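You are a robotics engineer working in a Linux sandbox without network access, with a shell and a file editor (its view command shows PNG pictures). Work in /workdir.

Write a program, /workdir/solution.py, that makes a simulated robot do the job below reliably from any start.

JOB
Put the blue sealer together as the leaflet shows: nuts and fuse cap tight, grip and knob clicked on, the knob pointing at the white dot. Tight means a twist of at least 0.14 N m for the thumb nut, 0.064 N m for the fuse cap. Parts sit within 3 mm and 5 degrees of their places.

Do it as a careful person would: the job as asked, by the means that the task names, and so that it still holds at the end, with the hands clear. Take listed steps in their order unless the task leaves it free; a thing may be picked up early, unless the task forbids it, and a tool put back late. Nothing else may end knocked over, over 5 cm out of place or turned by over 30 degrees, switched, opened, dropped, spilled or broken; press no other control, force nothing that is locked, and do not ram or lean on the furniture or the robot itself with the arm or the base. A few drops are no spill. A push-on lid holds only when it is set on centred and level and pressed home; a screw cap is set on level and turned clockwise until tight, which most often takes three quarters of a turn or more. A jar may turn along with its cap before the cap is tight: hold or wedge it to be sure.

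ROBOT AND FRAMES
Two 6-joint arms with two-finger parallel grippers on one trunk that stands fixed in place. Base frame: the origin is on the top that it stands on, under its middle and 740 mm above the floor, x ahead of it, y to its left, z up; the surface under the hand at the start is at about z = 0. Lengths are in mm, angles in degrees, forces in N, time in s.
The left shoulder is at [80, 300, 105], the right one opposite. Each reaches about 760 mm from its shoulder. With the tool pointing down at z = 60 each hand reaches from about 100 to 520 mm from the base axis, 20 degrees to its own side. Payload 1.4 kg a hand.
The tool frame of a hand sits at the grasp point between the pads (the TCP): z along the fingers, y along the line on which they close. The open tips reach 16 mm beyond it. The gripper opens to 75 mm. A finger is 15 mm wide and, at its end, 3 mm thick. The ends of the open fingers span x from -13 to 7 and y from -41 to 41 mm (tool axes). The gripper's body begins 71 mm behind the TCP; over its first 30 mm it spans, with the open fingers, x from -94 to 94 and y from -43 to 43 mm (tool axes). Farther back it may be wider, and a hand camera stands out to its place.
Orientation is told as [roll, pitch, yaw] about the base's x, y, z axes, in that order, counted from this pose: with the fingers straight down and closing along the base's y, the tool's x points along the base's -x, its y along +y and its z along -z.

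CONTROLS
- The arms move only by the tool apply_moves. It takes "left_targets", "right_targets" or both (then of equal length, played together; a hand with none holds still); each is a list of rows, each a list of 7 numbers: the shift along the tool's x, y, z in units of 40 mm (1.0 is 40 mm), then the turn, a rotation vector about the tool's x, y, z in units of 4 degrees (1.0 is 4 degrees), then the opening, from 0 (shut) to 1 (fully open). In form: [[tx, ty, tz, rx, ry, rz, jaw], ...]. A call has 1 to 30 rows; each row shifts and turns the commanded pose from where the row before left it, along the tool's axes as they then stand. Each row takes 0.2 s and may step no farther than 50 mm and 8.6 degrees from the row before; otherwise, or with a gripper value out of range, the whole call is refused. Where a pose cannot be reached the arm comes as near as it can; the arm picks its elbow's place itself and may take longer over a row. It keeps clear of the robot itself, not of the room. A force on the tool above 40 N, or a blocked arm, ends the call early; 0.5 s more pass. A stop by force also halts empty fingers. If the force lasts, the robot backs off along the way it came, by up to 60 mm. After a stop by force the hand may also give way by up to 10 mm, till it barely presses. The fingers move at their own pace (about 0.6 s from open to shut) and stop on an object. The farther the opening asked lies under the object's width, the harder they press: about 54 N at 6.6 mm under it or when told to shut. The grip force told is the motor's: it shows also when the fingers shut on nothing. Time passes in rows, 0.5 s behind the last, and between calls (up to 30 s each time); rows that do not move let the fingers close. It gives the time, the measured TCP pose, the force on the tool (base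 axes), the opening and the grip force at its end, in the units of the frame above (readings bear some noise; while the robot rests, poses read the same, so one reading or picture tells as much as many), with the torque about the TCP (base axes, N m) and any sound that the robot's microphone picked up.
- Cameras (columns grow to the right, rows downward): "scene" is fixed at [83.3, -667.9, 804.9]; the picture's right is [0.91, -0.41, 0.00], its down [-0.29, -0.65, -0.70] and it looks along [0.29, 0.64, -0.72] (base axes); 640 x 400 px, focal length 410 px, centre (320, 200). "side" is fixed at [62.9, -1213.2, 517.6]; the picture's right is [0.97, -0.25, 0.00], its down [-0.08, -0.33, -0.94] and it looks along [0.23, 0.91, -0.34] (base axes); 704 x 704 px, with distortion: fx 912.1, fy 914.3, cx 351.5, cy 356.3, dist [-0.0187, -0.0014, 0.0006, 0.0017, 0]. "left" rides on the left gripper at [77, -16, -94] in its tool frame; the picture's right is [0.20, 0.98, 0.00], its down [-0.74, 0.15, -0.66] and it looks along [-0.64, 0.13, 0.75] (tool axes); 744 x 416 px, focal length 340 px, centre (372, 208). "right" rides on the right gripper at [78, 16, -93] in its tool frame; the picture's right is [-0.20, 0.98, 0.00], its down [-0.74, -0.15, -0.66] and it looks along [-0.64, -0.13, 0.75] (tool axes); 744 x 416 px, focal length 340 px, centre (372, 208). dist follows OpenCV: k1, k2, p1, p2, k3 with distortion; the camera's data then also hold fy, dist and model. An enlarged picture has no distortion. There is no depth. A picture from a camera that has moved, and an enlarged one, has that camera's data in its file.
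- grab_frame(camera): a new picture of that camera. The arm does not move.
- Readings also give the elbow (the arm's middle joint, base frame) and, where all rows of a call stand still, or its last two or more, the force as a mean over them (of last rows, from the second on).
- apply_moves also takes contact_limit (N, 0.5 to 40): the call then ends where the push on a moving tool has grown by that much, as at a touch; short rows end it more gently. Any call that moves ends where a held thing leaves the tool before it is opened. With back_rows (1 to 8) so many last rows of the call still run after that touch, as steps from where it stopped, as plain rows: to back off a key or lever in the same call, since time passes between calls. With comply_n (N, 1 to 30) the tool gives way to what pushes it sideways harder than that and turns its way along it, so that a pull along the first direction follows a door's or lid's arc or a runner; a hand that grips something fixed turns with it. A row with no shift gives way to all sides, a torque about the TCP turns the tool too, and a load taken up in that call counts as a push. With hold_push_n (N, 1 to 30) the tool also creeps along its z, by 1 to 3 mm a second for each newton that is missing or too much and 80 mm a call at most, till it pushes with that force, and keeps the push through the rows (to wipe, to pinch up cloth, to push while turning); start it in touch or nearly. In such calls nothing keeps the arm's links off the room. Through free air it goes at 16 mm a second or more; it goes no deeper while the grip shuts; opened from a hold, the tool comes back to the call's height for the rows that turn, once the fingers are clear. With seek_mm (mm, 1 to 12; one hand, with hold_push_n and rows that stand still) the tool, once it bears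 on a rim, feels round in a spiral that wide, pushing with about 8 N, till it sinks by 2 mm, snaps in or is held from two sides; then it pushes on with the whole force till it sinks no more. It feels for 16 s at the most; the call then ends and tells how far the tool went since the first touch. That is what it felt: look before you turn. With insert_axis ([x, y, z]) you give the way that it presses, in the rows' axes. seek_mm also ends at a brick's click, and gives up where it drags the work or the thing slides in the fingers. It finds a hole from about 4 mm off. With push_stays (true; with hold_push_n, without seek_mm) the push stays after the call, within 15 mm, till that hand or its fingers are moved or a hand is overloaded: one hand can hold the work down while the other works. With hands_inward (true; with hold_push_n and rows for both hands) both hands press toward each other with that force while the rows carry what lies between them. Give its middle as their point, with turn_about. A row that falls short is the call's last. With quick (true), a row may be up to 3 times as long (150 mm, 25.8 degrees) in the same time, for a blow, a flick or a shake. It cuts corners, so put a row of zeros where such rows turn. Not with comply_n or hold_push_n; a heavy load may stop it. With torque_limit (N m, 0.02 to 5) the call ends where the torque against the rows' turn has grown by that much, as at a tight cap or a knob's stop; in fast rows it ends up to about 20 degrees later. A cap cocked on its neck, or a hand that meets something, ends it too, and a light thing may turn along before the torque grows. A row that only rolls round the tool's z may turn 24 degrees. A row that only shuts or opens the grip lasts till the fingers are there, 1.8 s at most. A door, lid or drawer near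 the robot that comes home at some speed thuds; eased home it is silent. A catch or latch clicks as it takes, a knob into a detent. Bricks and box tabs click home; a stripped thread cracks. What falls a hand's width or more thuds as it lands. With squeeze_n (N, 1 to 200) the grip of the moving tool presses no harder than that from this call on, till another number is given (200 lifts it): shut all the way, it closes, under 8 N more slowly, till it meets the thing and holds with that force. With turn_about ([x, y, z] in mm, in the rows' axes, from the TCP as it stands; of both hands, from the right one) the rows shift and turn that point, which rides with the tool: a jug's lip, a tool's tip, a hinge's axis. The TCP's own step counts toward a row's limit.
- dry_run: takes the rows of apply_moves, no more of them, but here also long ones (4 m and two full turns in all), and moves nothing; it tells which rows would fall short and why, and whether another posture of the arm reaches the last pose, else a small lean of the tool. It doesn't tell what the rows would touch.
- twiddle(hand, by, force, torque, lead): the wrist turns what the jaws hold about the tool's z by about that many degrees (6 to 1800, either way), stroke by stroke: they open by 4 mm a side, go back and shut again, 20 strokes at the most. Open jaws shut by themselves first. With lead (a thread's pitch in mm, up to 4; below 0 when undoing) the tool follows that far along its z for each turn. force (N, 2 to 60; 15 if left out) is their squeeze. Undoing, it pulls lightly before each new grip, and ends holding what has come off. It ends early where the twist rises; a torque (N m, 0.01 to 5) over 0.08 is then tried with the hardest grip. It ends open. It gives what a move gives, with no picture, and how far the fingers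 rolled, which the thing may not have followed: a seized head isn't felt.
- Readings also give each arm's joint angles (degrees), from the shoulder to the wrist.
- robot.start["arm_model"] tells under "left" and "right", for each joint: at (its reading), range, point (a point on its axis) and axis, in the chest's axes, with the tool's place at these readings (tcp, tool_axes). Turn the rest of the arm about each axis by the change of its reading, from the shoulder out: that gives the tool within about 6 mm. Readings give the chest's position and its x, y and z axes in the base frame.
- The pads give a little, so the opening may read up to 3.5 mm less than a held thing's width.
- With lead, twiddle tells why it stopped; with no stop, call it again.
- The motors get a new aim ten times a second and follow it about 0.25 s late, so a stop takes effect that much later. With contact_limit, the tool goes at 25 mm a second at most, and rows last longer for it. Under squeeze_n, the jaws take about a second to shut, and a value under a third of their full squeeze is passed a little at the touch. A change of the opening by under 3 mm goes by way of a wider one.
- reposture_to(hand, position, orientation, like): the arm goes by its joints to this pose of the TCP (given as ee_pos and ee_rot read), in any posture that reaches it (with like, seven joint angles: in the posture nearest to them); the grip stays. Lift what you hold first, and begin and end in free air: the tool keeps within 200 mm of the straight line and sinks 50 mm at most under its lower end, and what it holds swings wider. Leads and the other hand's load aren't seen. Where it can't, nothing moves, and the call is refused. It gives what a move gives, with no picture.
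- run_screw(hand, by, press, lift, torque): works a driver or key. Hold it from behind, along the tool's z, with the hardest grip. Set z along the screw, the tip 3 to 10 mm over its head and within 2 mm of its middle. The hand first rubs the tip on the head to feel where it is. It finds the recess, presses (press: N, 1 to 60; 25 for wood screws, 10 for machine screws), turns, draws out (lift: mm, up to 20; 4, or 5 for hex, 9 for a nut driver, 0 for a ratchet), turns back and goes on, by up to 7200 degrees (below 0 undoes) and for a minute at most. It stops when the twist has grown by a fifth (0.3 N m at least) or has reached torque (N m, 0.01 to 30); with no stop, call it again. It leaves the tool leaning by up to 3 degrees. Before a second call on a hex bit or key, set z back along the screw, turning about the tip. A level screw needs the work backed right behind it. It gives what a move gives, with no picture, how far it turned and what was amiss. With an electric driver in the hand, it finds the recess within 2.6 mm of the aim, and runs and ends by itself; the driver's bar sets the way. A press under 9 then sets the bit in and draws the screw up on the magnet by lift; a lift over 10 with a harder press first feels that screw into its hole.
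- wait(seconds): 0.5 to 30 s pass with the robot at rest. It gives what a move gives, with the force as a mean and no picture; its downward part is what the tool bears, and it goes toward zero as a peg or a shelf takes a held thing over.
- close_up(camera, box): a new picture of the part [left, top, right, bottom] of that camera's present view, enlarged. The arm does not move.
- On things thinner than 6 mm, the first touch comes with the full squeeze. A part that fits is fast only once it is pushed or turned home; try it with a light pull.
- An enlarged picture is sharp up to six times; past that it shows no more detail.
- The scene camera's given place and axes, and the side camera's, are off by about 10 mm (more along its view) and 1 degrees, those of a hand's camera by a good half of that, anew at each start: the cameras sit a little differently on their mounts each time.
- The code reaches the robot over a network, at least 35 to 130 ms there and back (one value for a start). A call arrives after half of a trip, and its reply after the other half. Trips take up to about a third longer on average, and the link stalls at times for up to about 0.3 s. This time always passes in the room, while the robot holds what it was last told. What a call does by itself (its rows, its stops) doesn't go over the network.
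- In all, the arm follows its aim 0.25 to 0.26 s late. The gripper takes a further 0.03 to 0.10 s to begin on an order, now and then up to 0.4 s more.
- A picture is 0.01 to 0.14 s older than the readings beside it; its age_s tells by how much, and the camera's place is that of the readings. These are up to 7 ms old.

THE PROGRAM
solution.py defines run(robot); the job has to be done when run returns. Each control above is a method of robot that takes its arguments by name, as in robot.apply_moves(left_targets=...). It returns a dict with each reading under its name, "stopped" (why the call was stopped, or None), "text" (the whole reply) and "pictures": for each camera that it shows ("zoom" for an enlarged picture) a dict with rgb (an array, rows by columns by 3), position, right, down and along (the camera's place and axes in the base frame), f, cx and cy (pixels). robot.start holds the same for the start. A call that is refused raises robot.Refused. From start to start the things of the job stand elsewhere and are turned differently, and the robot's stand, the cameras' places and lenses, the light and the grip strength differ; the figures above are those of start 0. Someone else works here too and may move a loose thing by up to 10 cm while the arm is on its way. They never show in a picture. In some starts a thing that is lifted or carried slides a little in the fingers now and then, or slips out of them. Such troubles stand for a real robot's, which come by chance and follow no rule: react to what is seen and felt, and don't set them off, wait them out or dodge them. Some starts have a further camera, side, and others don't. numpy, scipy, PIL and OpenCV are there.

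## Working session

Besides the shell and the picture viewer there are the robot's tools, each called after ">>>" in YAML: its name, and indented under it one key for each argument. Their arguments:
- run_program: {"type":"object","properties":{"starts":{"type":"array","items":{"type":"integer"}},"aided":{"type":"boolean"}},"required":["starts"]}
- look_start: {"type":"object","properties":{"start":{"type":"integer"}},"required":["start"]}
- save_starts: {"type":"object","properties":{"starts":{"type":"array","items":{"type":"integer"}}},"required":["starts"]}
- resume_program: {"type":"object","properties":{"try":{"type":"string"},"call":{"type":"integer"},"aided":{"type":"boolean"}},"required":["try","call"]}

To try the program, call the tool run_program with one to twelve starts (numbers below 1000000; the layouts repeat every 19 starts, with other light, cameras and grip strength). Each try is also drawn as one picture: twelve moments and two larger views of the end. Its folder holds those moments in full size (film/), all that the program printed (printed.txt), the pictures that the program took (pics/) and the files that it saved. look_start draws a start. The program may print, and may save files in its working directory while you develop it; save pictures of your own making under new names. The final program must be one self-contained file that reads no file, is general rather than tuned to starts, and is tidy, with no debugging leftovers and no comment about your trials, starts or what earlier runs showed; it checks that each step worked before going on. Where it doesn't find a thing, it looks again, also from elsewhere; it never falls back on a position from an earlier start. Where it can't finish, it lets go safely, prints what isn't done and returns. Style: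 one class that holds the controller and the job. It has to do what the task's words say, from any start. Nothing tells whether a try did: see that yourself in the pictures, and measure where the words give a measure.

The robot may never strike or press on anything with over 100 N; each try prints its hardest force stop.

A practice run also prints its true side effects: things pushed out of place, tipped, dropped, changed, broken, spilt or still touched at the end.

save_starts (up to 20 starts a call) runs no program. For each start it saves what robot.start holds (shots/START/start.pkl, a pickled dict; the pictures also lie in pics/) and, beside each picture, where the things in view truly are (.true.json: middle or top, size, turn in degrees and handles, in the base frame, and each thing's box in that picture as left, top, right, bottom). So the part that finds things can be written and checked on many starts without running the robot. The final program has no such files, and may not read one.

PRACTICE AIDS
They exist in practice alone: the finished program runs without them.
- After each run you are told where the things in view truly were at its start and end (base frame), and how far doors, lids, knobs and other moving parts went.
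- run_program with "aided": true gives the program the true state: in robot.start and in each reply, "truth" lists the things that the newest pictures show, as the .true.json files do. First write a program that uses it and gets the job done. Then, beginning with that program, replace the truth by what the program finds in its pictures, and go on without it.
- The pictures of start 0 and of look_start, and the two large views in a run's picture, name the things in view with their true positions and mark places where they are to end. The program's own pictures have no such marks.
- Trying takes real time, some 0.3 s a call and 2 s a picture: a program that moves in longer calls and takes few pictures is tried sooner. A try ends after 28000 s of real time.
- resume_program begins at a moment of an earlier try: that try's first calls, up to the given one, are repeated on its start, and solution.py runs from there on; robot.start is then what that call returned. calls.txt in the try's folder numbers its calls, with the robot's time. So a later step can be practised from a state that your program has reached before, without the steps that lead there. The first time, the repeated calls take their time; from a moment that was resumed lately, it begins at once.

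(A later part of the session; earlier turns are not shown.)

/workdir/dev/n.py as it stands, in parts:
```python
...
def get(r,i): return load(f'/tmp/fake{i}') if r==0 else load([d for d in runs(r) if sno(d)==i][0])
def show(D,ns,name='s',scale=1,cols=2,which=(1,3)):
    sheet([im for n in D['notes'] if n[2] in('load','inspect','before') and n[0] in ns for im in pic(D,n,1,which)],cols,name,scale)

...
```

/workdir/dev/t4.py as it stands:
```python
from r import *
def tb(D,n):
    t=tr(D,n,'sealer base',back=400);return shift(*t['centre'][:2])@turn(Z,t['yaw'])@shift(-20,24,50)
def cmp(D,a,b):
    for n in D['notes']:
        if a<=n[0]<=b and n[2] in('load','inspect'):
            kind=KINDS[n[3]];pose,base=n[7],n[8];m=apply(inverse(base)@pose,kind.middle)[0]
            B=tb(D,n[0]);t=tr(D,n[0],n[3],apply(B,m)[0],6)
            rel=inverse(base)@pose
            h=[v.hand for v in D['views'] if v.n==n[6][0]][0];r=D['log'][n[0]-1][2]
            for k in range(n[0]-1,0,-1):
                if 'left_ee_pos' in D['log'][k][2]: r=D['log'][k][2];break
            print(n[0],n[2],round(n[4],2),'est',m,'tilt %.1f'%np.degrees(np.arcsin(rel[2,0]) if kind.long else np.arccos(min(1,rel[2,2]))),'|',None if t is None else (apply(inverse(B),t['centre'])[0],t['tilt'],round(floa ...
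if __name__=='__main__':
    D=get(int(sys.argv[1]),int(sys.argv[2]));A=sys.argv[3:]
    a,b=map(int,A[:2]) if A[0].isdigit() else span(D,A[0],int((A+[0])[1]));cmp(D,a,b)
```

```bash
cd /workdir/dev; export OMP_NUM_THREADS=1; python mi.py 23 35 979 1460
```

```text
981 plan pressure arm left 9.71 False False 0.98 True
987 gripped pressure arm 29.5 [ 0.1 -0.8  0.8  0.3  0.2  0.1]
996 plan pressure arm left 5.11 True False 0.87 False
1002 gripped pressure arm 27.5 [ 0.3 -0.4 -0.2 -0.2  0.2 -0. ]
1010 load 0.81 [-0.6 -0.2 -1.3 -0.   0.5  0. ] [0.59, 0.73] est [16.   0.3 81.5] 0.6 true [15.  0. 81.] 1 0 F [-0. -0. -1.]
       miss [42.5  3.6]
1017 load 0.77 [-0.1 -0.2  0.  -0.  -0.   0. ] [0.46, 0.69] est [14.6  0.7 66.5] -0.5 true [14.  1. 66.] 0 0 F [ 0.  0. -2.]
       miss [26.6  2.5]
1022 load 0.78 [-0.  -0.1  0.1 -0.   0.  -0. ] [0.41, 0.7] est [12.2  0.6 66.1] -0.1 true [12.  1. 66.] 0 0 F [ 0. -1. -1.]
       miss [26.2  1.2]
1027 load 0.77 [-0.1 -0.2 -0.3  0.  -0.1 -0. ] [0.35, 0.64] est [12.1  1.  62. ] 0.2 true [11.  1. 62.] 1 1 F [ 1. -0.  2.]
       miss [22.6  1.9]
1033 load 0.69 [ 0.7  0.1  2.5 -0.1 -1.4  0.2] [0.62, 0.55] est [ 9.1 -0.9 60.1] -0.0 true [10.  0. 60.] 1 1 F [ 0.  1. -1.]
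       miss [23.7  3.5]
1056 load 0.71 [-0.5 -0.   1.9 -0.1 -1.2  0.1] [0.56, 0.52] est [16.3 -0.  56.5] -0.3 true [17.  0. 57.] 0 0 F [ 1.  0. -2.]
       miss [19.   2.6]
1061 load 0.75 [-0.  -0.1 -1.   0.   0.7 -0. ] [0.43, 0.55] est [15.2 -0.9 49.2] 0.4 true [16. -1. 49.] 1 0 F [ 2. -0. -1.]
       miss [9.5 1.4]
1066 load 0.75 [ 0.2 -0.1  0.7 -0.1 -0.4  0.1] [0.52, 0.65] est [14.9 -1.1 40.9] -0.1 true [16. -1. 41.] 1 0 F [-0.  0. -1.]
       miss [2.1 0.6]
1075 inspect pressure arm 0.75 [ 0.6 -0.7  0.5  0.5  0.1  0.2]
1075 done pressure arm True
1078 drag hinge pin [219.7 655.1   6.9] [-95.   0.   0.]
1080 rub hinge pin left 0.59 0.97 [ 0.4  0.2  0.1  0.  -0.1 -0.3]
1085 rubbed [93.7 -4.5 11.   0.4  0.1  0. ] [ 0.8  0.4 -0.6]
1093 drag hinge pin [204.4 655.2   6.7] [-55.   0.   0.]
1095 rub hinge pin left 0.6 0.97 [-0.5 -1.8  0.1  0.  -0.3  0. ]
1100 rubbed [54.9 -4.5 10.7  0.5  0.5 -0. ] [-0.2  0.3  1. ]
1108 plan hinge pin left 11.52 False False 0.91 True
1119 gripped hinge pin 16.6 [-0.9 -0.7  0.2  0.1  0.2 -0.1]
1128 plan hinge pin left 3.53 True False 0.98 False
1139 gripped hinge pin 16.5 [-0.1  0.1  0.8 -0.1  0.1 -0.4]
1147 load 0.95 [ 0.1  0.1 -0.4  0.1 -0.7  0.2] [0.82, 0.82] est [144.4 -65.4  40.4] 89.2 true [145. -65.  40.] 4 80 F [-1.  2.  0.]
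       miss [59.4 13.2]
1154 load 0.9 [-0.  -0.   0.2  0.  -0.1  0.1] [0.77, 0.72] est [146.4 -58.6  28.3] 89.9 true [147. -59.  28.] 0 80 F [0. 0. 1.]
       miss [52.6  1.6]
1159 load 0.92 [ 0.2 -0.  -0.2 -0.   0.1 -0. ] [0.79, 0.79] est [145.4 -58.2  26.8] 90.2 true [146. -58.  27.] -3 80 F [ 0. -1.  1.]
       miss [52.2  1. ]
1164 load 0.91 [ 0.2 -0.1 -0.1 -0.1 -0.2 -0.2] [0.74, 0.83] est [144.7 -52.9  26.7] 90.4 true [145. -53.  27.] 0 80 F [-4.  1.  0.]
       miss [46.9  1.5]
1169 load 0.91 [-0.6  0.1  0.6  0.1 -0.2  0.3] [0.72, 0.84] est [144.8 -53.3  27.1] 89.3 true [145. -53.  27.] 3 80 F [-4.  0.  0.]
       miss [47.3  0.8]
1182 load 0.94 [ 0.2  0.1 -0.2  0.  -0.1  0.1] [0.81, 0.72] est [144.9 -48.9  28.5] 90.4 true [145. -49.  29.] 3 80 F [-2.  0. -1.]
       miss [42.9  1.9]
       miss [38.1  2.3]
       miss [37.9  2.4]
1196 load 0.91 [ 0.1  0.  -0.1 -0.   0.6 -0.1] [0.73, 0.72] est [146.4 -59.6  28.2] 89.9 true [147. -60.  28.] -4 80 F [ 0. -0.  1.]
       miss [53.6  1.5]
1201 load 0.92 [-0.5  0.2  0.6  0.1 -0.3  0.2] [0.82, 0.74] est [144.6 -59.3  27.1] 89.3 true [145. -59.  27.] -6 81 F [-1. -0.  1.]
       miss [53.3  1.4]
1206 load 0.94 [ 0.7 -0.  -0.8 -0.   0.  -0.1] [0.77, 0.72] est [145.5 -59.   27.5] 90.6 true [146. -59.  28.] 0 81 F [-1.  1. -0.]
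       miss [53.   0.9]
1211 load 0.92 [-0.5  0.2  0.6  0.  -0.1  0.1] [0.84, 0.84] est [143.5 -54.9  25. ] 89.7 true [144. -54.  25.] 4 80 F [-2.  0. -0.]
       miss [49.   3.2]
1256 load 0.9 [ 0.1  0.  -0.  -0.   0.1 -0. ] [0.82, 0.83] est [141.  -54.9  23.8] 90.2 true [141. -54.  24.] 7 81 F [-2.  0. -2.]
       miss [48.9  6.1]
1263 load 0.88 [ 0.9  0.  -1.2  0.2 -1.   0.6] [0.71, 0.76] est [144.6 -52.   27.8] 89.6 true [144. -51.  28.] 3 81 F [-1. -1. -0.]
       miss [46.  1.]
       miss [38.7  1.5]
       miss [39.8  2. ]
1269 setback Setback('the hinge pin does not go in')
1278 plan hinge pin left 3.96 True False 0.98 False
1289 gripped hinge pin 16.3 [-0.7 -0.2  0.1  0.1  0.2  0.2]
1297 load 0.93 [-0.2  0.2  0.1 -0.  -0.4 -0.1] [0.87, 0.78] est [142.5 -62.6  37. ] 90.0 true [143. -63.  38.] 4 80 F [-3.  1. -1.]
       miss [56.6  9.9]
1303 load 0.89 [ 0.9 -0.3 -0.8 -0.1  0.4 -0.4] [0.67, 0.87] est [146.4 -59.2  27.1] 90.2 true [147. -59.  27.] 1 80 F [-2.  0. -1.]
       miss [53.2  1.7]
1308 load 0.91 [-0.6  0.   0.6 -0.1 -0.4 -0.2] [0.79, 0.73] est [145.  -59.   28.1] 89.6 true [145. -59.  28.] -5 80 F [-2.  0. -1.]
       miss [53.  1.]
1313 load 0.92 [-0.3  0.   0.3 -0.  -0.9 -0.1] [0.8, 0.73] est [144.6 -51.2  26.9] 90.0 true [145. -52.  27.] 1 80 F [-3. -0. -2.]
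       miss [45.2  1. ]
       miss [37.9  0.4]
       miss [38.2  1.6]
       miss [37.1  1.4]
       miss [38.1  0.6]
1333 load 0.93 [ 1.2 -0.2 -1.4 -0.1  0.7 -0.3] [0.67, 0.83] est [145.8 -59.7  28.4] 90.1 true [146. -59.  28.] 1 80 F [-1.  0. -1.]
       miss [53.7  1.3]
1338 load 0.91 [-1.   0.   1.3 -0.1 -0.1 -0.4] [0.8, 0.74] est [145.1 -58.5  27.9] 89.5 true [145. -58.  28.] -4 80 F [-0. -0. -1.]
       miss [52.5  0.6]
1343 load 0.92 [ 0.2 -0.  -0.2 -0.1 -0.4 -0.4] [0.8, 0.81] est [144.6 -48.6  27.1] 90.4 true [145. -49.  28.] -1 80 F [-2. -0. -0.]
       miss [42.6  0.9]
       miss [37.9  1.9]
       miss [38.5  1.6]
       miss [38.5  0.9]
1354 setback Setback('the hinge pin does not go in')
1356 setback Setback('the right arm was stopped: out of reach')
1365 plan hinge pin left 4.82 True False 0.98 False
1376 gripped hinge pin 16.4 [ 0.2 -1.2  0.7  0.2 -0.2 -0.1]
1384 load 0.94 [-1.   0.1  0.3 -0.1 -0.6 -0.2] [0.88, 0.76] est [144.2 -60.3  37.9] 90.1 true [145. -60.  38.] 3 80 F [-2. -1. -1.]
       miss [54.3 10.6]
1391 load 0.86 [ 0.2 -0.1  0.1 -0.1 -0.1 -0.3] [0.83, 0.74] est [147.1 -58.4  26.9] 90.0 true [147. -59.  27.] -2 79 F [-0. -0. -2.]
       miss [52.4  2.3]
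1396 load 0.94 [-0.2  0.   0.2 -0.1  0.1 -0.2] [0.83, 0.85] est [144.7 -59.9  27.1] 89.6 true [145. -60.  28.] -5 79 F [-0. -1. -1.]
       miss [53.9  1.2]
1401 load 0.93 [-0.4  0.3  0.4  0.1 -1.1  0.3] [0.84, 0.74] est [144.4 -51.   26.4] 89.8 true [145. -53.  27.] 2 79 F [-3. -0.  2.]
       miss [45.   1.4]
1406 load 0.92 [ 0.2  0.2 -0.2  0.1 -0.   0.3] [0.85, 0.77] est [144.7 -50.8  27.4] 89.8 true [145. -52.  28.] 10 79 F [-4.  0.  2.]
       miss [44.8  1.3]
       miss [39.2  0.6]
       miss [36.8  0.8]
       miss [36.4  1.2]
1425 load 0.89 [-0.2  0.2  0.2 -0.   0.2 -0.1] [0.8, 0.76] est [146.6 -58.5  28.3] 89.9 true [147. -60.  29.] 0 79 F [-0.  0.  1.]
       miss [52.5  1.8]
1431 load 0.89 [ 0.1  0.2 -0.2 -0.1  0.1 -0.2] [0.83, 0.75] est [144.9 -58.6  26.9] 90.2 true [145. -60.  28.] 0 79 F [-0. -1.  0.]
       miss [52.6  0.8]
1436 load 0.92 [ 0.2  0.2 -0.2  0.1 -0.2  0.2] [0.85, 0.77] est [145.1 -51.8  26.3] 89.8 true [145. -53.  27.] 3 79 F [-2.  0. -0.]
       miss [45.8  1.6]
1441 load 0.92 [ 0.1  0.1 -0.1  0.1 -0.1  0.2] [0.85, 0.77] est [144.9 -51.3  27.4] 89.7 true [145. -53.  28.] 10 79 F [-3. -0.  2.]
       miss [45.4  1.4]
       miss [39.6  0.8]
       miss [37.3  1.3]
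       miss [37.3  1. ]
1452 setback Setback('the hinge pin does not go in')
```

```bash
cd /workdir/dev; export OMP_NUM_THREADS=1; for r in 21 22 23; do python v.py $r | awk '{printf "%s ", $1; for(i=2;i<=NF;i++) if ($i ~ /^(arm|pin|grip|cover|bar)/) printf "%s ", $i; print ""}'; done; python tr.py 23 35 1060 1076 pressure
```

```text
0 bar? cover[-1.4,-0.4,-0.5] arm[-1.4,-0.1,0.1] pin[-0.3,-1.8,0.3]y-91t23 grip[-1.0,1.7,0.1] 
2 bar? cover[-1.2,0.6,-0.5] arm[-0.0,0.3,0.1] pin[-0.1,-1.7,0.3]y-89t45 grip[0.4,1.6,0.1] 
3 bar? cover[-1.2,-0.2,-0.5] arm[-0.2,0.3,0.1] pin[0.5,-5.4,0.3]y-89t12 grip[0.3,2.5,0.1] 
5 bar? cover[0.0,0.0,-0.5] arm[0.0,0.0,0.1] pin[0.0,-1.0,0.3]y-89t26 grip[0.5,0.0,0.1] 
8 bar[0.7,0.0,0.0]t90 cover? arm? pin? grip? 
9 bar? cover[0.2,0.1,-0.5] arm? pin? grip? 
10 bar? cover[1.6,-0.3,-0.5] arm[0.6,-0.1,0.1] pin? grip[-4.0,5.7,13.1]t176 
12 bar? cover[0.2,-0.7,-0.5] arm? pin? grip? 
13 bar? cover[0.0,1.0,-0.5] arm? pin? grip? 
15 bar? cover[-0.2,-0.3,-0.5] arm? pin? grip? 
16 bar? cover[-1.0,-1.0,-0.5] arm[0.0,1.0,0.1] pin[0.0,-2.0,0.3]y-90t12 grip[0.5,1.0,0.1] 
17 bar[0.4,-0.6,0.0] cover[-0.6,-0.5,-0.5] arm[-2.2,0.8,0.1] pin? grip? 
19 bar[-0.4,-0.4,0.0] cover[-0.4,-0.4,-0.5] arm[-0.4,-1.1,0.1] pin[-0.2,-2.8,0.3]y-86t68 grip[0.1,-1.2,0.1] 
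20 bar[-0.8,-0.7,0.0] cover[2.2,-0.6,-0.5] arm[-0.9,0.7,0.1] pin[-0.5,-2.6,0.3]y-88t44 grip[-0.4,0.5,0.1] 
21 bar[-0.5,-0.6,0.0] cover[0.5,-0.5,-0.5] arm[0.7,-0.7,0.1] pin[0.1,-2.4,-0.7]y-90t13 grip? 
22 bar[-0.2,-0.3,0.0] cover[0.8,-1.3,-0.5] arm[-0.2,0.3,0.1] pin[-0.4,-2.3,0.3]y-89t32 grip[0.3,0.5,0.1] 
23 bar[-0.1,0.6,0.0] cover[-0.1,0.6,-0.5] arm[1.0,0.9,0.1] pin? grip? 
24 bar[-1.0,1.0,0.0] cover[0.0,1.0,-0.5] arm[-1.0,0.0,0.1] pin[-1.0,-4.0,0.3]y-90t13 grip[-0.5,0.0,0.1] 
25 bar[-0.1,0.7,0.0] cover[14.9,1.2,-0.5] arm[-0.2,0.3,0.1] pin[-0.3,-1.3,0.3]y-89t8 grip[0.3,0.5,0.1] 
26 bar[0.8,0.5,0.0] cover? arm? pin? grip? 
27 bar[-0.3,-0.0,0.0] cover[0.7,0.0,-0.5] arm[-0.3,0.7,0.1] pin[0.3,-1.4,0.3]y-89t29 grip[-0.0,1.3,0.1] 
28 bar[0.2,0.1,0.0] cover[0.2,0.1,-0.5] arm? pin? grip? 
29 bar[0.7,-0.5,0.0] cover[-0.1,0.6,-0.5] arm[0.9,-0.1,0.1] pin? grip? 
30 bar[0.6,0.7,0.0] cover[-0.4,0.6,-0.5] arm[-0.5,1.9,0.1] pin[-0.2,-4.8,0.3]y90t167 grip[-0.0,4.8,1.1] 
31 bar[0.1,0.3,0.0]t90 cover[-2.9,0.2,-0.5] arm? pin? grip? 
32 bar[0.0,-1.0,0.0] cover[0.0,0.0,-0.5] arm[0.0,0.0,0.1] pin[0.0,-1.0,0.3]y-89t30 grip[0.5,-1.0,0.1] 
33 bar[-0.2,0.3,0.0] cover[-1.1,-0.8,-0.5] arm[-1.0,-1.6,0.1] pin[0.1,-2.0,0.3]y-90t21 grip[-1.0,-1.2,0.1] 
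34 bar[-0.2,-0.3,0.0] cover[-0.2,-1.3,-0.5] arm[-1.2,-0.7,0.1] pin[-0.3,-1.3,0.3]y-90t22 grip[-0.8,-1.5,0.1] 
35 bar[0.0,0.0,0.0] cover[1.0,0.0,-0.5] arm[3.0,1.0,0.1] pin? grip? 
36 bar[0.4,-0.6,0.0] cover[1.6,0.2,-0.5] arm[-2.1,21.0,3.1]y4t90 pin? grip? 
37 bar[0.6,-0.6,0.0]t90 cover[1.7,0.3,-0.5] arm[-0.4,-0.4,0.1] pin[0.5,-0.7,0.3]y-90t12 grip[0.8,-1.0,0.1] 
42 bar[-0.1,0.6,0.0] cover[1.0,1.5,-0.5] arm[-0.0,1.0,0.1] pin[-0.0,-1.1,0.3]y-91t38 grip[0.7,1.8,0.1] 
45 bar[0.8,0.5,0.0] cover[-0.1,0.6,-0.5] arm[-1.0,1.2,0.1] pin[-0.0,-1.1,0.3]y-90t8 grip[-0.4,0.9,0.1] 
47 bar[2.0,-2.5,20.0]t12 cover[0.6,-2.4,20.5]t12 arm? pin? grip? 
48 bar[-0.8,0.1,0.0] cover[0.3,1.1,-0.5] arm[-0.7,0.4,0.1] pin[-0.9,-0.5,0.3]y-89t14 grip[-0.4,-0.2,0.1] 
49 bar[0.1,0.3,0.0] cover[0.1,0.3,-0.5] arm[-0.8,-1.3,0.1] pin[-0.5,-0.6,0.3]y91t141 grip[-0.4,-1.5,0.1] 
1060 grab_frame  arm[437, 318, 99]y-89t0
      > load pressure arm 0.75 [-0.  -0.1 -1.   0.   0.7 -0. ] [0.43, 0.55]
      > misses 9.5 1.37 [ 0.1  0.5  9.3 -0.1 -0.1  0.4]
1062 l 5 1535 [438. 376. 103.] [ -5.  29. -92.] [-0.  0. -1.] 27.3     arm[437, 318, 91]y-89t0
      > load pressure arm 0.75 [ 0.2 -0.1  0.7 -0.1 -0.4  0.1] [0.52, 0.65]
      > misses 2.11 0.62 [-0.1  0.3  1.   0.1 -0.5 -0.1]
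1067 l 1 1537 [438. 375. 102.] [ -5.  29. -91.] [1. 2. 0.] 27.3     arm[437, 318, 90]y-89t1
1068 l 1 1538 [438. 375. 102.] [ -5.  30. -92.] [-0.  1.  1.] 36.5     arm[437, 318, 90]y-89t0
1069 l 5 1540 [438. 368. 116.] [ -5.  30. -92.] [-1. -1.  0.] 36.5    
1070 l 3 1541 [437. 355. 141.] [ -4.  30. -91.] [-1.  1. -2.] 36.5    
1071 l 1 1542 [438. 354. 142.] [ -4.  30. -91.] [-0.  1. -1.] 74.5    
      > inspect pressure arm 0.75 [ 0.6 -0.7  0.5  0.5  0.1  0.2] [0.56, 0.57]
      > done pressure arm True
1076 r 14 1549 [ 237. -306.  250.] [ -5. -41.   5.] [-1.  1.  1.] 74.9    
```

```bash
cd /workdir/dev; export OMP_NUM_THREADS=1; python -c "
from n import *
D=get(23,35);show(D,[1075],cols=2)
"; ls /workdir/runs | tail -15
```

```text
022_start28
022_start29
022_start30
023_start31
023_start32
023_start33
023_start34
023_start35
023_start36
023_start37
023_start42
023_start45
023_start47
023_start48
023_start49
```

View /workdir/pics/s.png

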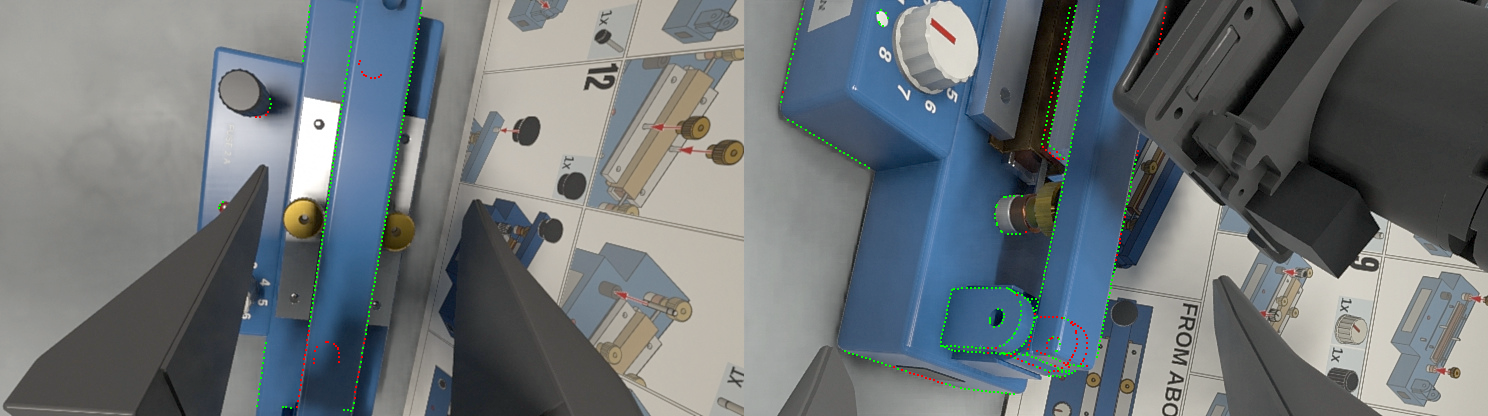

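```bash
cd /workdir/dev; export OMP_NUM_THREADS=1; python mi.py 23 48 1040 1365 | cut -c1-170; python tr.py 23 48 1350 1362 pin base | cut -c1-220
```

```text
1044 load 0.87 [-0.1 -0.1 -0.1 -0.  -0.  -0.2] [0.96, 0.73] est [12.7 -1.1 65.6] -0.1 true [11.8 -0.7 66. ] 0 1 F [ 1.  1. -1.]
       miss [26.1  1.3]
1049 load 0.84 [-0.5  0.1  0.2 -0.  -1.7 -0.3] [0.74, 0.7] est [11.6 -2.9 58.5] 0.3 true [10.7 -2.7 58. ] 0 2 F [0. 1. 3.]
       miss [23.1  3.7]
1055 load 0.84 [ 0.5  0.2  0.5  0.  -0.4 -0.5] [0.72, 0.7] est [10.8 -0.  53.7] 0.1 true [10.8  0.3 54. ] 0 0 F [-2. -0. -2.]
       miss [14.1  2.3]
1060 load 0.8 [-0.4  0.1  0.   0.  -0.1 -0.3] [0.58, 0.69] est [10.6 -1.8 42.1] 0.1 true [ 9.8 -1.6 42. ] 0 0 F [ 2. -1. -2.]
       miss [2.3 3.2]
1065 load 0.8 [ 0.  -0.  -0.1  0.  -0.1 -0.3] [0.59, 0.69] est [10.6 -1.8 40.1] 0.1 true [ 9.8 -1.6 40. ] 0 0 F [0. 1. 3.]
       miss [0.4 3.1]
1071 load 0.79 [-2.5  0.8  0.5  0.   0.6 -1.4] [0.69, 0.72] est [15.6  1.  39.5] 0.9 true [12.8  0.3 40. ] 0 1 F [ 1. -2. -0.]
       miss [1.  4.2]
1077 load 0.84 [ 2.8  0.  -0.6 -0.  -0.5 -0.5] [0.78, 0.72] est [ 9.7 -1.1 66.3] -0.8 true [ 9.8 -0.6 67. ] -1 0 F [-0. -0. -2.]
       miss [27.5  4.4]
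1083 load 0.85 [-0.  -0.1 -0.2 -0.  -0.1 -0.4] [0.89, 0.71] est [12.9 -0.6 65.6] -0.2 true [12.8 -0.7 66. ] 0 1 F [ 0.  0. -1.]
       miss [26.5  1.1]
1088 load 0.79 [-1.4 -1.1 -3.5 -0.   0.6  0.2] [0.65, 0.67] est [12.9 -3.4 56.9] -0.2 true [10.8 -1.7 56. ] 0 0 F [ 1. -0. -1.]
       miss [17.4  4.1]
1093 load 0.82 [ 1.2  0.   3.6  0.  -0.7 -0.4] [0.68, 0.72] est [10.6 -0.3 47.2] 0.3 true [ 9.8  0.4 47. ] 0 0 F [-1.  1. -2.]
       miss [7.6 2.7]
1098 load 0.8 [ 0.1  0.   0.3  0.  -0.2 -0.3] [0.6, 0.71] est [10.4 -0.4 40.4] 0.2 true [ 9.8  0.4 40. ] 0 0 F [ 2. -1.  3.]
       miss [0.5 2.8]
1105 load 0.79 [-0.1  0.  -0.1  0.   0.1 -0.3] [0.59, 0.69] est [14.2 -0.7 40.8] -0.3 true [13.8 -0.8 41. ] 0 1 F [-1.  1. -1.]
       miss [1.1 1.8]
1110 load 0.76 [-3.1  1.   0.7  0.1  0.8 -1.7] [0.68, 0.69] est [15.3  0.2 41. ] 1.5 true [11.8 -0.7 42. ] 0 0 F [-1.  1. -2.]
       miss [3.6 4.3]
1120 load 0.76 [ 1.5  0.6 -0.4  0.  -0.2 -1.2] [0.71, 0.65] est [10.7  1.8 43.7] -0.3 true [ 8.9  1.4 44. ] -1 1 F [ 0.  0. -1.]
       miss [4.4 3.5]
1130 load 0.79 [ 1.6  0.1 -0.2  0.  -0.5 -0.5] [0.64, 0.72] est [11.7  0.1 42.1] -0.6 true [10.8  0.3 42. ] -1 1 F [ 2. -0. -1.]
       miss [2.8 2. ]
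1139 inspect pressure arm 0.75 [ 3.7 -4.2  0.5  0.7  0.6  2.5]
1139 setback Setback('the pressure arm does not sit right')
1147 inspect pressure arm 0.5 [-2.1 -3.5 -0.3 -0.2  0.2  1.4]
1147 plan pressure arm left 2.22 True False 0.99 False
1154 gripped pressure arm 27.6 [-0.1  1.9  1.5 -0.7 -0.1 -0.7]
1159 load 0.79 [-1.9 -0.2  1.2 -0.3 -0.9 -1.9] [0.77, 0.68] est [ 9.8 -5.4 39.6] 1.4 true [10.7 -4.7 40. ] 2 1 F [ 2. -1.  0.]
       miss [1.1 9. ]
1169 load 0.86 [-1.9 -0.1 -0.4 -0.3  0.5 -1.9] [0.86, 0.71] est [16.  -1.1 64.8] -0.4 true [15.8 -0.8 65. ] -1 1 F [-1. -0. -2.]
       miss [26.7  3.6]
1176 load 0.87 [ 0.2 -0.1  0.2 -0.3  0.  -1.9] [0.93, 0.74] est [12.2 -0.7 67.4] -0.1 true [11.8 -0.7 67. ] 0 0 F [-0.  0. -1.]
       miss [28.   1.3]
1181 load 0.86 [ 0.6  0.1  0.4 -0.3 -1.  -1.5] [0.88, 0.72] est [10.8 -2.5 59. ] 0.1 true [10.8 -1.7 59. ] 0 1 F [-1. -1. -1.]
       miss [22.9  3.2]
1187 load 0.87 [-0.7  0.1 -0.2 -0.2 -0.6 -1.1] [0.95, 0.71] est [11.4 -0.9 60.3] -0.4 true [10.8 -0.7 60. ] -1 1 F [-0. -1. -0.]
       miss [22.9  2.3]
1204 load 0.86 [ 0.5  0.1  0.3 -0.1 -0.4 -1.1] [0.94, 0.69] est [13.2  1.2 55.7] -0.4 true [12.9  1.3 56. ] -1 1 F [ 2. -0. -2.]
       miss [16.  2.]
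1209 load 0.82 [ 0.1  0.1  0.3 -0.1 -0.1 -1. ] [0.77, 0.68] est [11.5  0.6 45.2] -0.1 true [11.9  1.3 45. ] 0 1 F [ 1. -1. -1.]
       miss [6.1 1.9]
1214 load 0.81 [ 0.6  0.1  0.1 -0.1 -0.1 -0.9] [0.7, 0.71] est [10.9 -0.  40.3] -0.1 true [11.8  0.3 41. ] 0 1 F [ 1. -0.  0.]
       miss [0.4 2.6]
1220 load 0.81 [-0.4  0.  -0.3 -0.1  0.1 -0.9] [0.75, 0.7] est [13.1  0.6 42.4] -0.1 true [13.9  1.2 43. ] 0 1 F [-0.  0. -1.]
       miss [2.8 1.7]
1225 load 0.81 [ 0.6  0.1  0.3 -0.1 -0.2 -0.9] [0.75, 0.69] est [12.2  0.8 41.5] -0.2 true [12.9  1.3 42. ] 0 1 F [ 0.  0. -1.]
       miss [1.7 1.6]
1231 load 0.82 [-1.   0.1 -0.5 -0.1  0.3 -1. ] [0.73, 0.7] est [13.1  0.3 42.3] 0.1 true [12.8  0.3 43. ] 0 0 F [ 0.  0. -1.]
       miss [2.8 2. ]
1237 load 0.81 [ 0.1  0.1  0.2 -0.1 -0.1 -1. ] [0.74, 0.7] est [11.9  0.8 42.6] -0.1 true [11.9  1.3 43. ] 0 1 F [-1. -0. -0.]
       miss [3.  1.3]
1246 inspect pressure arm 0.77 [ 2.6 -0.8  0.6  0.4  0.1  0.7]
1246 setback Setback('the pressure arm does not sit right')
1254 inspect pressure arm 0.78 [-0.4  0.6 -0.7 -0.6  0.1 -0.1]
1254 done pressure arm True
1257 plan hinge pin left 6.53 False False 0.99 False
1268 gripped hinge pin 16.6 [-0.9 -0.1 -1.1 -0.  -0.2  0.2]
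1278 plan hinge pin right 3.8 True False 0.97 False
1289 gripped hinge pin 16.4 [ 0.6  0.1 -0.1 -0.2  0.2 -0.2]
1297 load 0.97 [ 0.7 -0.1 -0.8  0.   0.2  0. ] [0.85, 0.99] est [133.7 -64.7  55.8] 92.5 true [133.6 -65.   56. ] 3 9 F [-2. -2. -1.]
       miss [58.7 31.4]
1304 load 0.97 [ 0.3 -0.1 -0.4 -0.   0.3 -0.1] [0.81, 0.94] est [146.7 -55.8  27.8] 89.7 true [145.9 -56.4  28. ] 0 7 F [-0. -1. -1.]
       miss [49.8  1.9]
1310 load 0.94 [ 0.3 -0.  -0.3  0.   0.1  0. ] [0.81, 0.94] est [145.1 -58.8  29. ] 90.0 true [144.8 -59.4  29. ] 0 7 F [-2. -2. -1.]
       miss [52.8  1.3]
1318 load 0.94 [-0.1 -0.1  0.1 -0.  -0.  -0.1] [0.81, 0.91] est [144.6 -58.6  29.6] 90.0 true [143.8 -59.3  30. ] 0 7 F [-0. -1. -1.]
       miss [52.6  1.9]
1323 load 0.94 [ 0.1  0.  -0.1  0.  -0.   0. ] [0.84, 0.94] est [144.3 -58.9  28.1] 89.8 true [143.8 -59.3  28. ] 0 7 F [ 0. -0.  1.]
       miss [52.9  0.9]
1328 load 0.93 [ 0.2  0.1 -0.3 -0.  -0.3 -0.1] [0.76, 0.87] est [141.7 -54.9  28. ] 90.8 true [142.  -55.3  28. ] 1 7 F [-2. -2. -0.]
       miss [48.9  3.7]
1340 load 0.97 [-0.5 -0.1  0.6 -0.1  0.2 -0.1] [0.82, 0.96] est [144.6 -51.8  28.1] 90.3 true [144.1 -52.3  29. ] 0 7 F [-1. -2. -0.]
       miss [45.8  0.7]
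       miss [38.2  0.5]
       miss [29.8  0.5]
       miss [23.1  0.6]
       miss [16.2  0.6]
       miss [9.5 0.9]
       miss [3.  0.6]
1359 setback Setback('the right arm was stopped: stopped in row 3 (right hand): the force on the tool passed its limit at 40 N (the readings are from after the stop); the
1350 r 5 1770 [359. 102.  95.] [  3. -19.   2.] [-1. -2. -1.] 16.4     base[386, 220, 45]y-88t0 pin[391, 96, 79]y-88t6
      > misses 16.16 0.58 [-16.2  -0.5  -0.1  -1.    0.5   0.3]
1353 r 5 1772 [366. 103.  95.] [  3. -19.   2.] [-2. -2. -1.] 16.4     pin[398, 96, 78]y-88t7
      > misses 9.49 0.89 [-9.5 -0.1 -0.2 -0.9  0.9  0.1]
1356 r 5 1774 [378. 106.  96.] [  4. -20.   2.] [-2. -2.  1.] 16.4     base[388, 221, 45]y-87t0 pin[410, 98, 78]y-87t7
      > misses 2.99 0.57 [-3.  -0.  -0.2 -0.5  0.  -0.5]
1359 r 3 1776 [391. 111.  97.] [  5. -22.   3.] [-3. -5. -1.] 16.4  stopped in row 3 (right hand): the force on the tool passed its limit    base[395, 224, 45]y-84t0 pin[422, 101, 78]y-86t8
      > setback Setback('the right arm was stopped: stopped in row 3 (right hand): the force on the tool passed its limit at 40 N (the readings are from after the stop); the commanded pose is now the measured one')
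1360 r 14 1779 [338. 105.  95.] [  5. -22.   1.] [3. 2. 1.] 16.4     base[391, 222, 45]y-87t0 pin[375, 97, 78]y-88t10
1361 r 5 1781 [331.  97. 110.] [  4. -20.   0.] [-2. -2. -0.] 16.4     pin[365, 91, 93]y-89t10
1362 l 7 1783 [222. 302. 231.] [  0. -36.   1.] [ 0. -0.  1.] 74.8    
```

```bash
cd /workdir/dev; export OMP_NUM_THREADS=1; python mi.py 23 36 1240 1730 | grep -v "^   " | cut -c1-150 | awk 'NR%1==0' | head -90
```

```text
1247 load 0.7 [ 1.4 -0.3 -2.   0.1  0.3 -0.6] [0.66, 0.58] est [ 9.4 -2.9 76.4] -0.2 true [18.2 -3.5 77. ] -1 1 F [-1. -2. -2.]
1257 load 0.67 [-10.2   0.4  -1.9   0.1  -0.3  -0.7] [0.75, 0.61] est [ 1.3 -0.8 64.2] 0.4 true [20.5 -1.8 65. ] 0 0 F [-1. -1. -1.]
1264 load 0.68 [-1.2  0.4  0.   0.1  0.5 -0.6] [0.68, 0.61] est [11.2 -0.5 65.7] -0.2 true [30.7 -1.4 66. ] -1 1 F [-0. -2. -0.]
1273 load 0.69 [ 0.1 -0.2  0.5  0.1  0.  -0.5] [0.65, 0.61] est [11.4 -0.4 65.4] -0.1 true [30.7 -1.4 66. ] 0 1 F [ 0.  0. -2.]
1280 load 0.7 [ 0.   0.3 -0.1  0.1 -0.2 -0.5] [0.65, 0.63] est [11.5 -1.2 65.1] 0.0 true [30.7 -1.4 65. ] 0 1 F [-1. -2. -1.]
1285 load 0.7 [ 0.3  0.4 -0.4  0.1 -0.1 -0.5] [0.69, 0.61] est [11.9 -0.4 56.8] 0.2 true [31.8 -0.6 57. ] 0 1 F [-1.  0. -0.]
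1290 load 0.7 [ 2.   0.3  0.4  0.1  0.2 -0.5] [0.7, 0.59] est [14.2 -0.5 55.6] 0.3 true [31.8 -0.6 56. ] 0 1 F [1. 3. 4.]
1296 load 0.71 [-0.3  0.3  0.   0.1  0.4 -0.5] [0.69, 0.62] est [15.2  1.3 55.5] -0.3 true [32.   0.4 56. ] -1 2 F [-1. -2. -0.]
1302 load 0.7 [-0.3  0.4  0.2  0.1 -0.  -0.5] [0.72, 0.59] est [13.3  1.5 55.5] -0.0 true [30.   0.7 56. ] 0 1 F [-1.  1. -2.]
1311 load 0.69 [-0.8  0.4 -0.3  0.1 -0.5 -0.4] [0.64, 0.63] est [11.6 -0.7 65.7] -0.1 true [30.7 -1.4 66. ] 0 1 F [-0. -1. -0.]
1316 load 0.67 [-5.7  0.1 -0.5  0.1  0.2 -0.2] [0.76, 0.6] est [ 6.8  0.4 64.8] -0.2 true [30.8 -0.4 66. ] 0 1 F [-2.  1. -2.]
1326 load 0.69 [ 0.6  0.2 -0.3  0.  -0.8 -0.1] [0.73, 0.59] est [11.4 -0.9 65.3] 0.2 true [36.8 -1.3 66. ] 0 1 F [-0. -1. -1.]
1331 load 0.69 [ 0.7  0.2  0.2  0.  -0.2 -0.1] [0.71, 0.59] est [12.2 -1.  64.6] 0.1 true [36.8 -1.3 65. ] 0 1 F [-0. -1. -2.]
1336 load 0.7 [-0.5  0.2 -0.4  0.1  0.3 -0.2] [0.69, 0.61] est [11.8 -0.3 56.7] -0.3 true [35.8 -1.2 57. ] -1 1 F [-1.  1.  1.]
1341 load 0.68 [ 0.4 -0.1  0.4  0.   0.2 -0.1] [0.78, 0.59] est [12.2 -0.9 55.6] -0.0 true [35.6 -2.2 56. ] 0 2 F [1. 1. 2.]
1347 load 0.72 [ 0.5  0.3 -0.   0.1  0.  -0.4] [0.73, 0.61] est [15.8  0.8 55.2] 0.2 true [39.   0.3 56. ] 0 2 F [-1. -0. -1.]
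1353 load 0.71 [ 0.1  0.2 -0.3  0.1 -0.1 -0.3] [0.71, 0.59] est [14.2  0.4 55.6] 0.2 true [37.9 -0.5 56. ] 0 1 F [-1.  0. -2.]
1353 setback Setback('the pressure arm does not go in')
1362 plan pressure arm left 1.67 True False 0.98 False
1369 gripped pressure arm 27.5 [-0.1  0.5 -0.4 -0.1 -0.1 -0.1]
1377 load 0.71 [-0.1 -0.1  1.4  0.1 -0.5  0.4] [0.8, 0.57] est [20.6 -6.  81. ] -0.7 true [18.7 -6.6 82. ] 179 1 F [-1.  0. -3.]
1385 load 0.74 [-0.  -0.  -0.3  0.   0.1  0.3] [0.83, 0.58] est [13.6 -1.3 66.7] 0.2 true [11.4 -1.4 67. ] -180 0 F [-1.  0. -2.]
1394 load 0.73 [-0.4  0.   0.2  0.  -0.   0.2] [0.82, 0.57] est [13.2 -0.4 65.3] 0.1 true [10.6 -0.2 66. ] -180 0 F [-1. -1. -1.]
1399 load 0.73 [ 0.2 -0.1 -1.   0.   0.3  0.2] [0.73, 0.56] est [13.3  0.2 56.9] 0.2 true [11.6 -0.4 57. ] -180 0 F [ 2. -1.  1.]
1404 load 0.73 [ 0.2 -0.1  0.1  0.  -0.   0.2] [0.69, 0.56] est [13.   0.  56.1] 0.1 true [11.6 -0.4 56. ] -180 1 F [0. 0. 3.]
1410 load 0.72 [ 5.5 -0.  -0.9  0.   0.1  0.1] [0.74, 0.61] est [ 9.6 -0.5 56.2] -0.0 true [13.6 -0.7 56. ] -180 1 F [-0. -2. -0.]
1416 load 0.74 [-5.5 -0.   0.8  0.  -0.2  0.1] [0.77, 0.58] est [17.7 -1.  56.3] 0.4 true [16.5 -1.2 57. ] -180 1 F [-2.  0. -1.]
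1422 load 0.75 [ 0.1  0.   1.   0.  -0.4  0.1] [0.82, 0.59] est [14.3 -0.9 66.5] -0.3 true [12.4 -1.5 67. ] -180 0 F [-0.  0. -1.]
1430 load 0.75 [-0.8 -0.1 -1.1  0.   0.3  0.1] [0.79, 0.58] est [14.3 -1.1 66.8] 0.3 true [11.4 -1.4 67. ] -180 0 F [-0. -1. -1.]
1439 load 0.73 [ 0.9 -0.   1.3  0.1 -0.3  0.3] [0.83, 0.6] est [12.6  0.1 64. ] -0.3 true [10.6 -0.2 65. ] -180 0 F [ 1. -0. -1.]
1444 load 0.71 [ 0.  -0.  -0.9  0.   0.1  0.1] [0.74, 0.59] est [11.9 -0.4 56.9] 0.6 true [10.6 -0.2 58. ] -179 0 F [2. 0. 1.]
1449 load 0.73 [-0.3 -0.  -0.3  0.   0.2  0.1] [0.72, 0.57] est [11.9 -0.4 56.5] 0.4 true [10.6 -0.2 57. ] -180 1 F [-0.  0.  4.]
1455 load 0.73 [-0.4  0.   0.2 -0.   0.  -0. ] [0.76, 0.55] est [14.1 -1.6 56.2] 0.3 true [12.4 -1.5 56. ] -180 1 F [-2.  0. -0.]
1461 load 0.7 [ 0.1  0.  -0.1 -0.  -0.1 -0. ] [0.75, 0.55] est [14.4 -1.7 56.2] 0.2 true [12.4 -1.5 57. ] -180 0 F [-2.  1. -1.]
1461 setback Setback('the pressure arm does not go in')
1470 plan pressure arm left 1.88 True False 0.98 False
1478 gripped pressure arm 27.6 [ 0.2  1.4  0.1 -0.   0.3 -0.1]
1486 load 0.71 [ 2.3 -0.1 -2.3  0.1 -0.6 -0.3] [0.82, 0.6] est [13.3  1.4 77.2] -0.3 true [19.8  0.3 77. ] -1 2 F [-1. -2. -1.]
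1493 load 0.72 [-0.3  0.2 -0.6  0.1  0.2 -0.4] [0.74, 0.59] est [11.8 -1.  64.7] 0.2 true [18.5 -1.5 65. ] 0 0 F [ 1. -1. -2.]
1503 load 0.71 [ 0.4  0.1  0.   0.1 -0.  -0.5] [0.65, 0.6] est [12.6 -1.2 66.1] 0.1 true [19.3 -2.6 67. ] -1 0 F [-1. -0.  1.]
1513 load 0.73 [-0.1 -0.2  0.3  0.1  0.1 -0.3] [0.54, 0.6] est [12.3 -2.1 63.8] -0.2 true [19.2 -3.6 64. ] -1 0 F [-1.  0. -1.]
1519 load 0.72 [-0.5  0.4 -0.4  0.1  0.  -0.3] [0.7, 0.6] est [11.  -1.2 65.4] 0.0 true [18.3 -2.5 66. ] 0 0 F [-1. -0. -1.]
1524 load 0.86 [ 6.3  0.1  1.6  0.2  0.1 -0.8] [0.75, 0.76] est [18.7  0.8 55.2] 0.6 true [18.7 -0.5 56. ] 0 0 F [-1.  0. -2.]
1529 load 0.82 [ 0.6 -0.2  0.2  0.1 -0.1 -0.3] [0.66, 0.75] est [12.2  0.2 43.2] -0.2 true [12.6 -0.6 43. ] -1 0 F [ 1.  0. -2.]
1534 load 0.84 [-0.  -0.3  0.   0.1 -0.  -0.3] [0.67, 0.78] est [12.2  0.3 39.6] -0.1 true [12.6 -0.6 40. ] -1 0 F [-1.  0.  1.]
1543 inspect pressure arm 0.86 [-0.3 -0.7  0.4  0.1 -0.1 -0.2]
1543 done pressure arm True
1632 setback Setback('the hinge pin could not be taken in a way that suits its place')
1672 drag hinge pin [421.4 161.3  94. ] [67.2 67.2  0. ]
1675 rub hinge pin left 4.25 0.97 [-0.2 -0.5 -0.9  0.3  0.2 -0. ]
1680 rubbed [-89.6 -23.4  14.3  -0.1   0.   -0.1] [-2.7 -0.1 -0.3]
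1690 drag hinge pin [437.1 253.8  21.5] [36.4 87.8  0. ]
1692 rub hinge pin left 1.85 1.0 [ 0.4  1.1 -0.1 -0.3  0.  -0.9]
1697 rubbed [-87.4 -32.5  10.8  -0.1  -0.   -0.1] [-1.4 -0.5 -0.3]
1711 drag hinge pin [247.4 403.2  32. ] [-87.8  36.4   0. ]
1713 rub hinge pin left 0.33 1.0 [ 0.  -0.5 -0.  -1.3 -0.2 -0.5]
1716 setback Setback('the left arm was stopped: stopped in row 5 (left hand): the force on the tool passed its limit at 41 N (the readings are from af
1725 drag hinge pin [243.9 401.3  32. ] [-87.8  36.4   0. ]
1727 rub hinge pin left 0.36 1.0 [ 0.  -2.  -1.7  1.1 -0.2  0.1]
```

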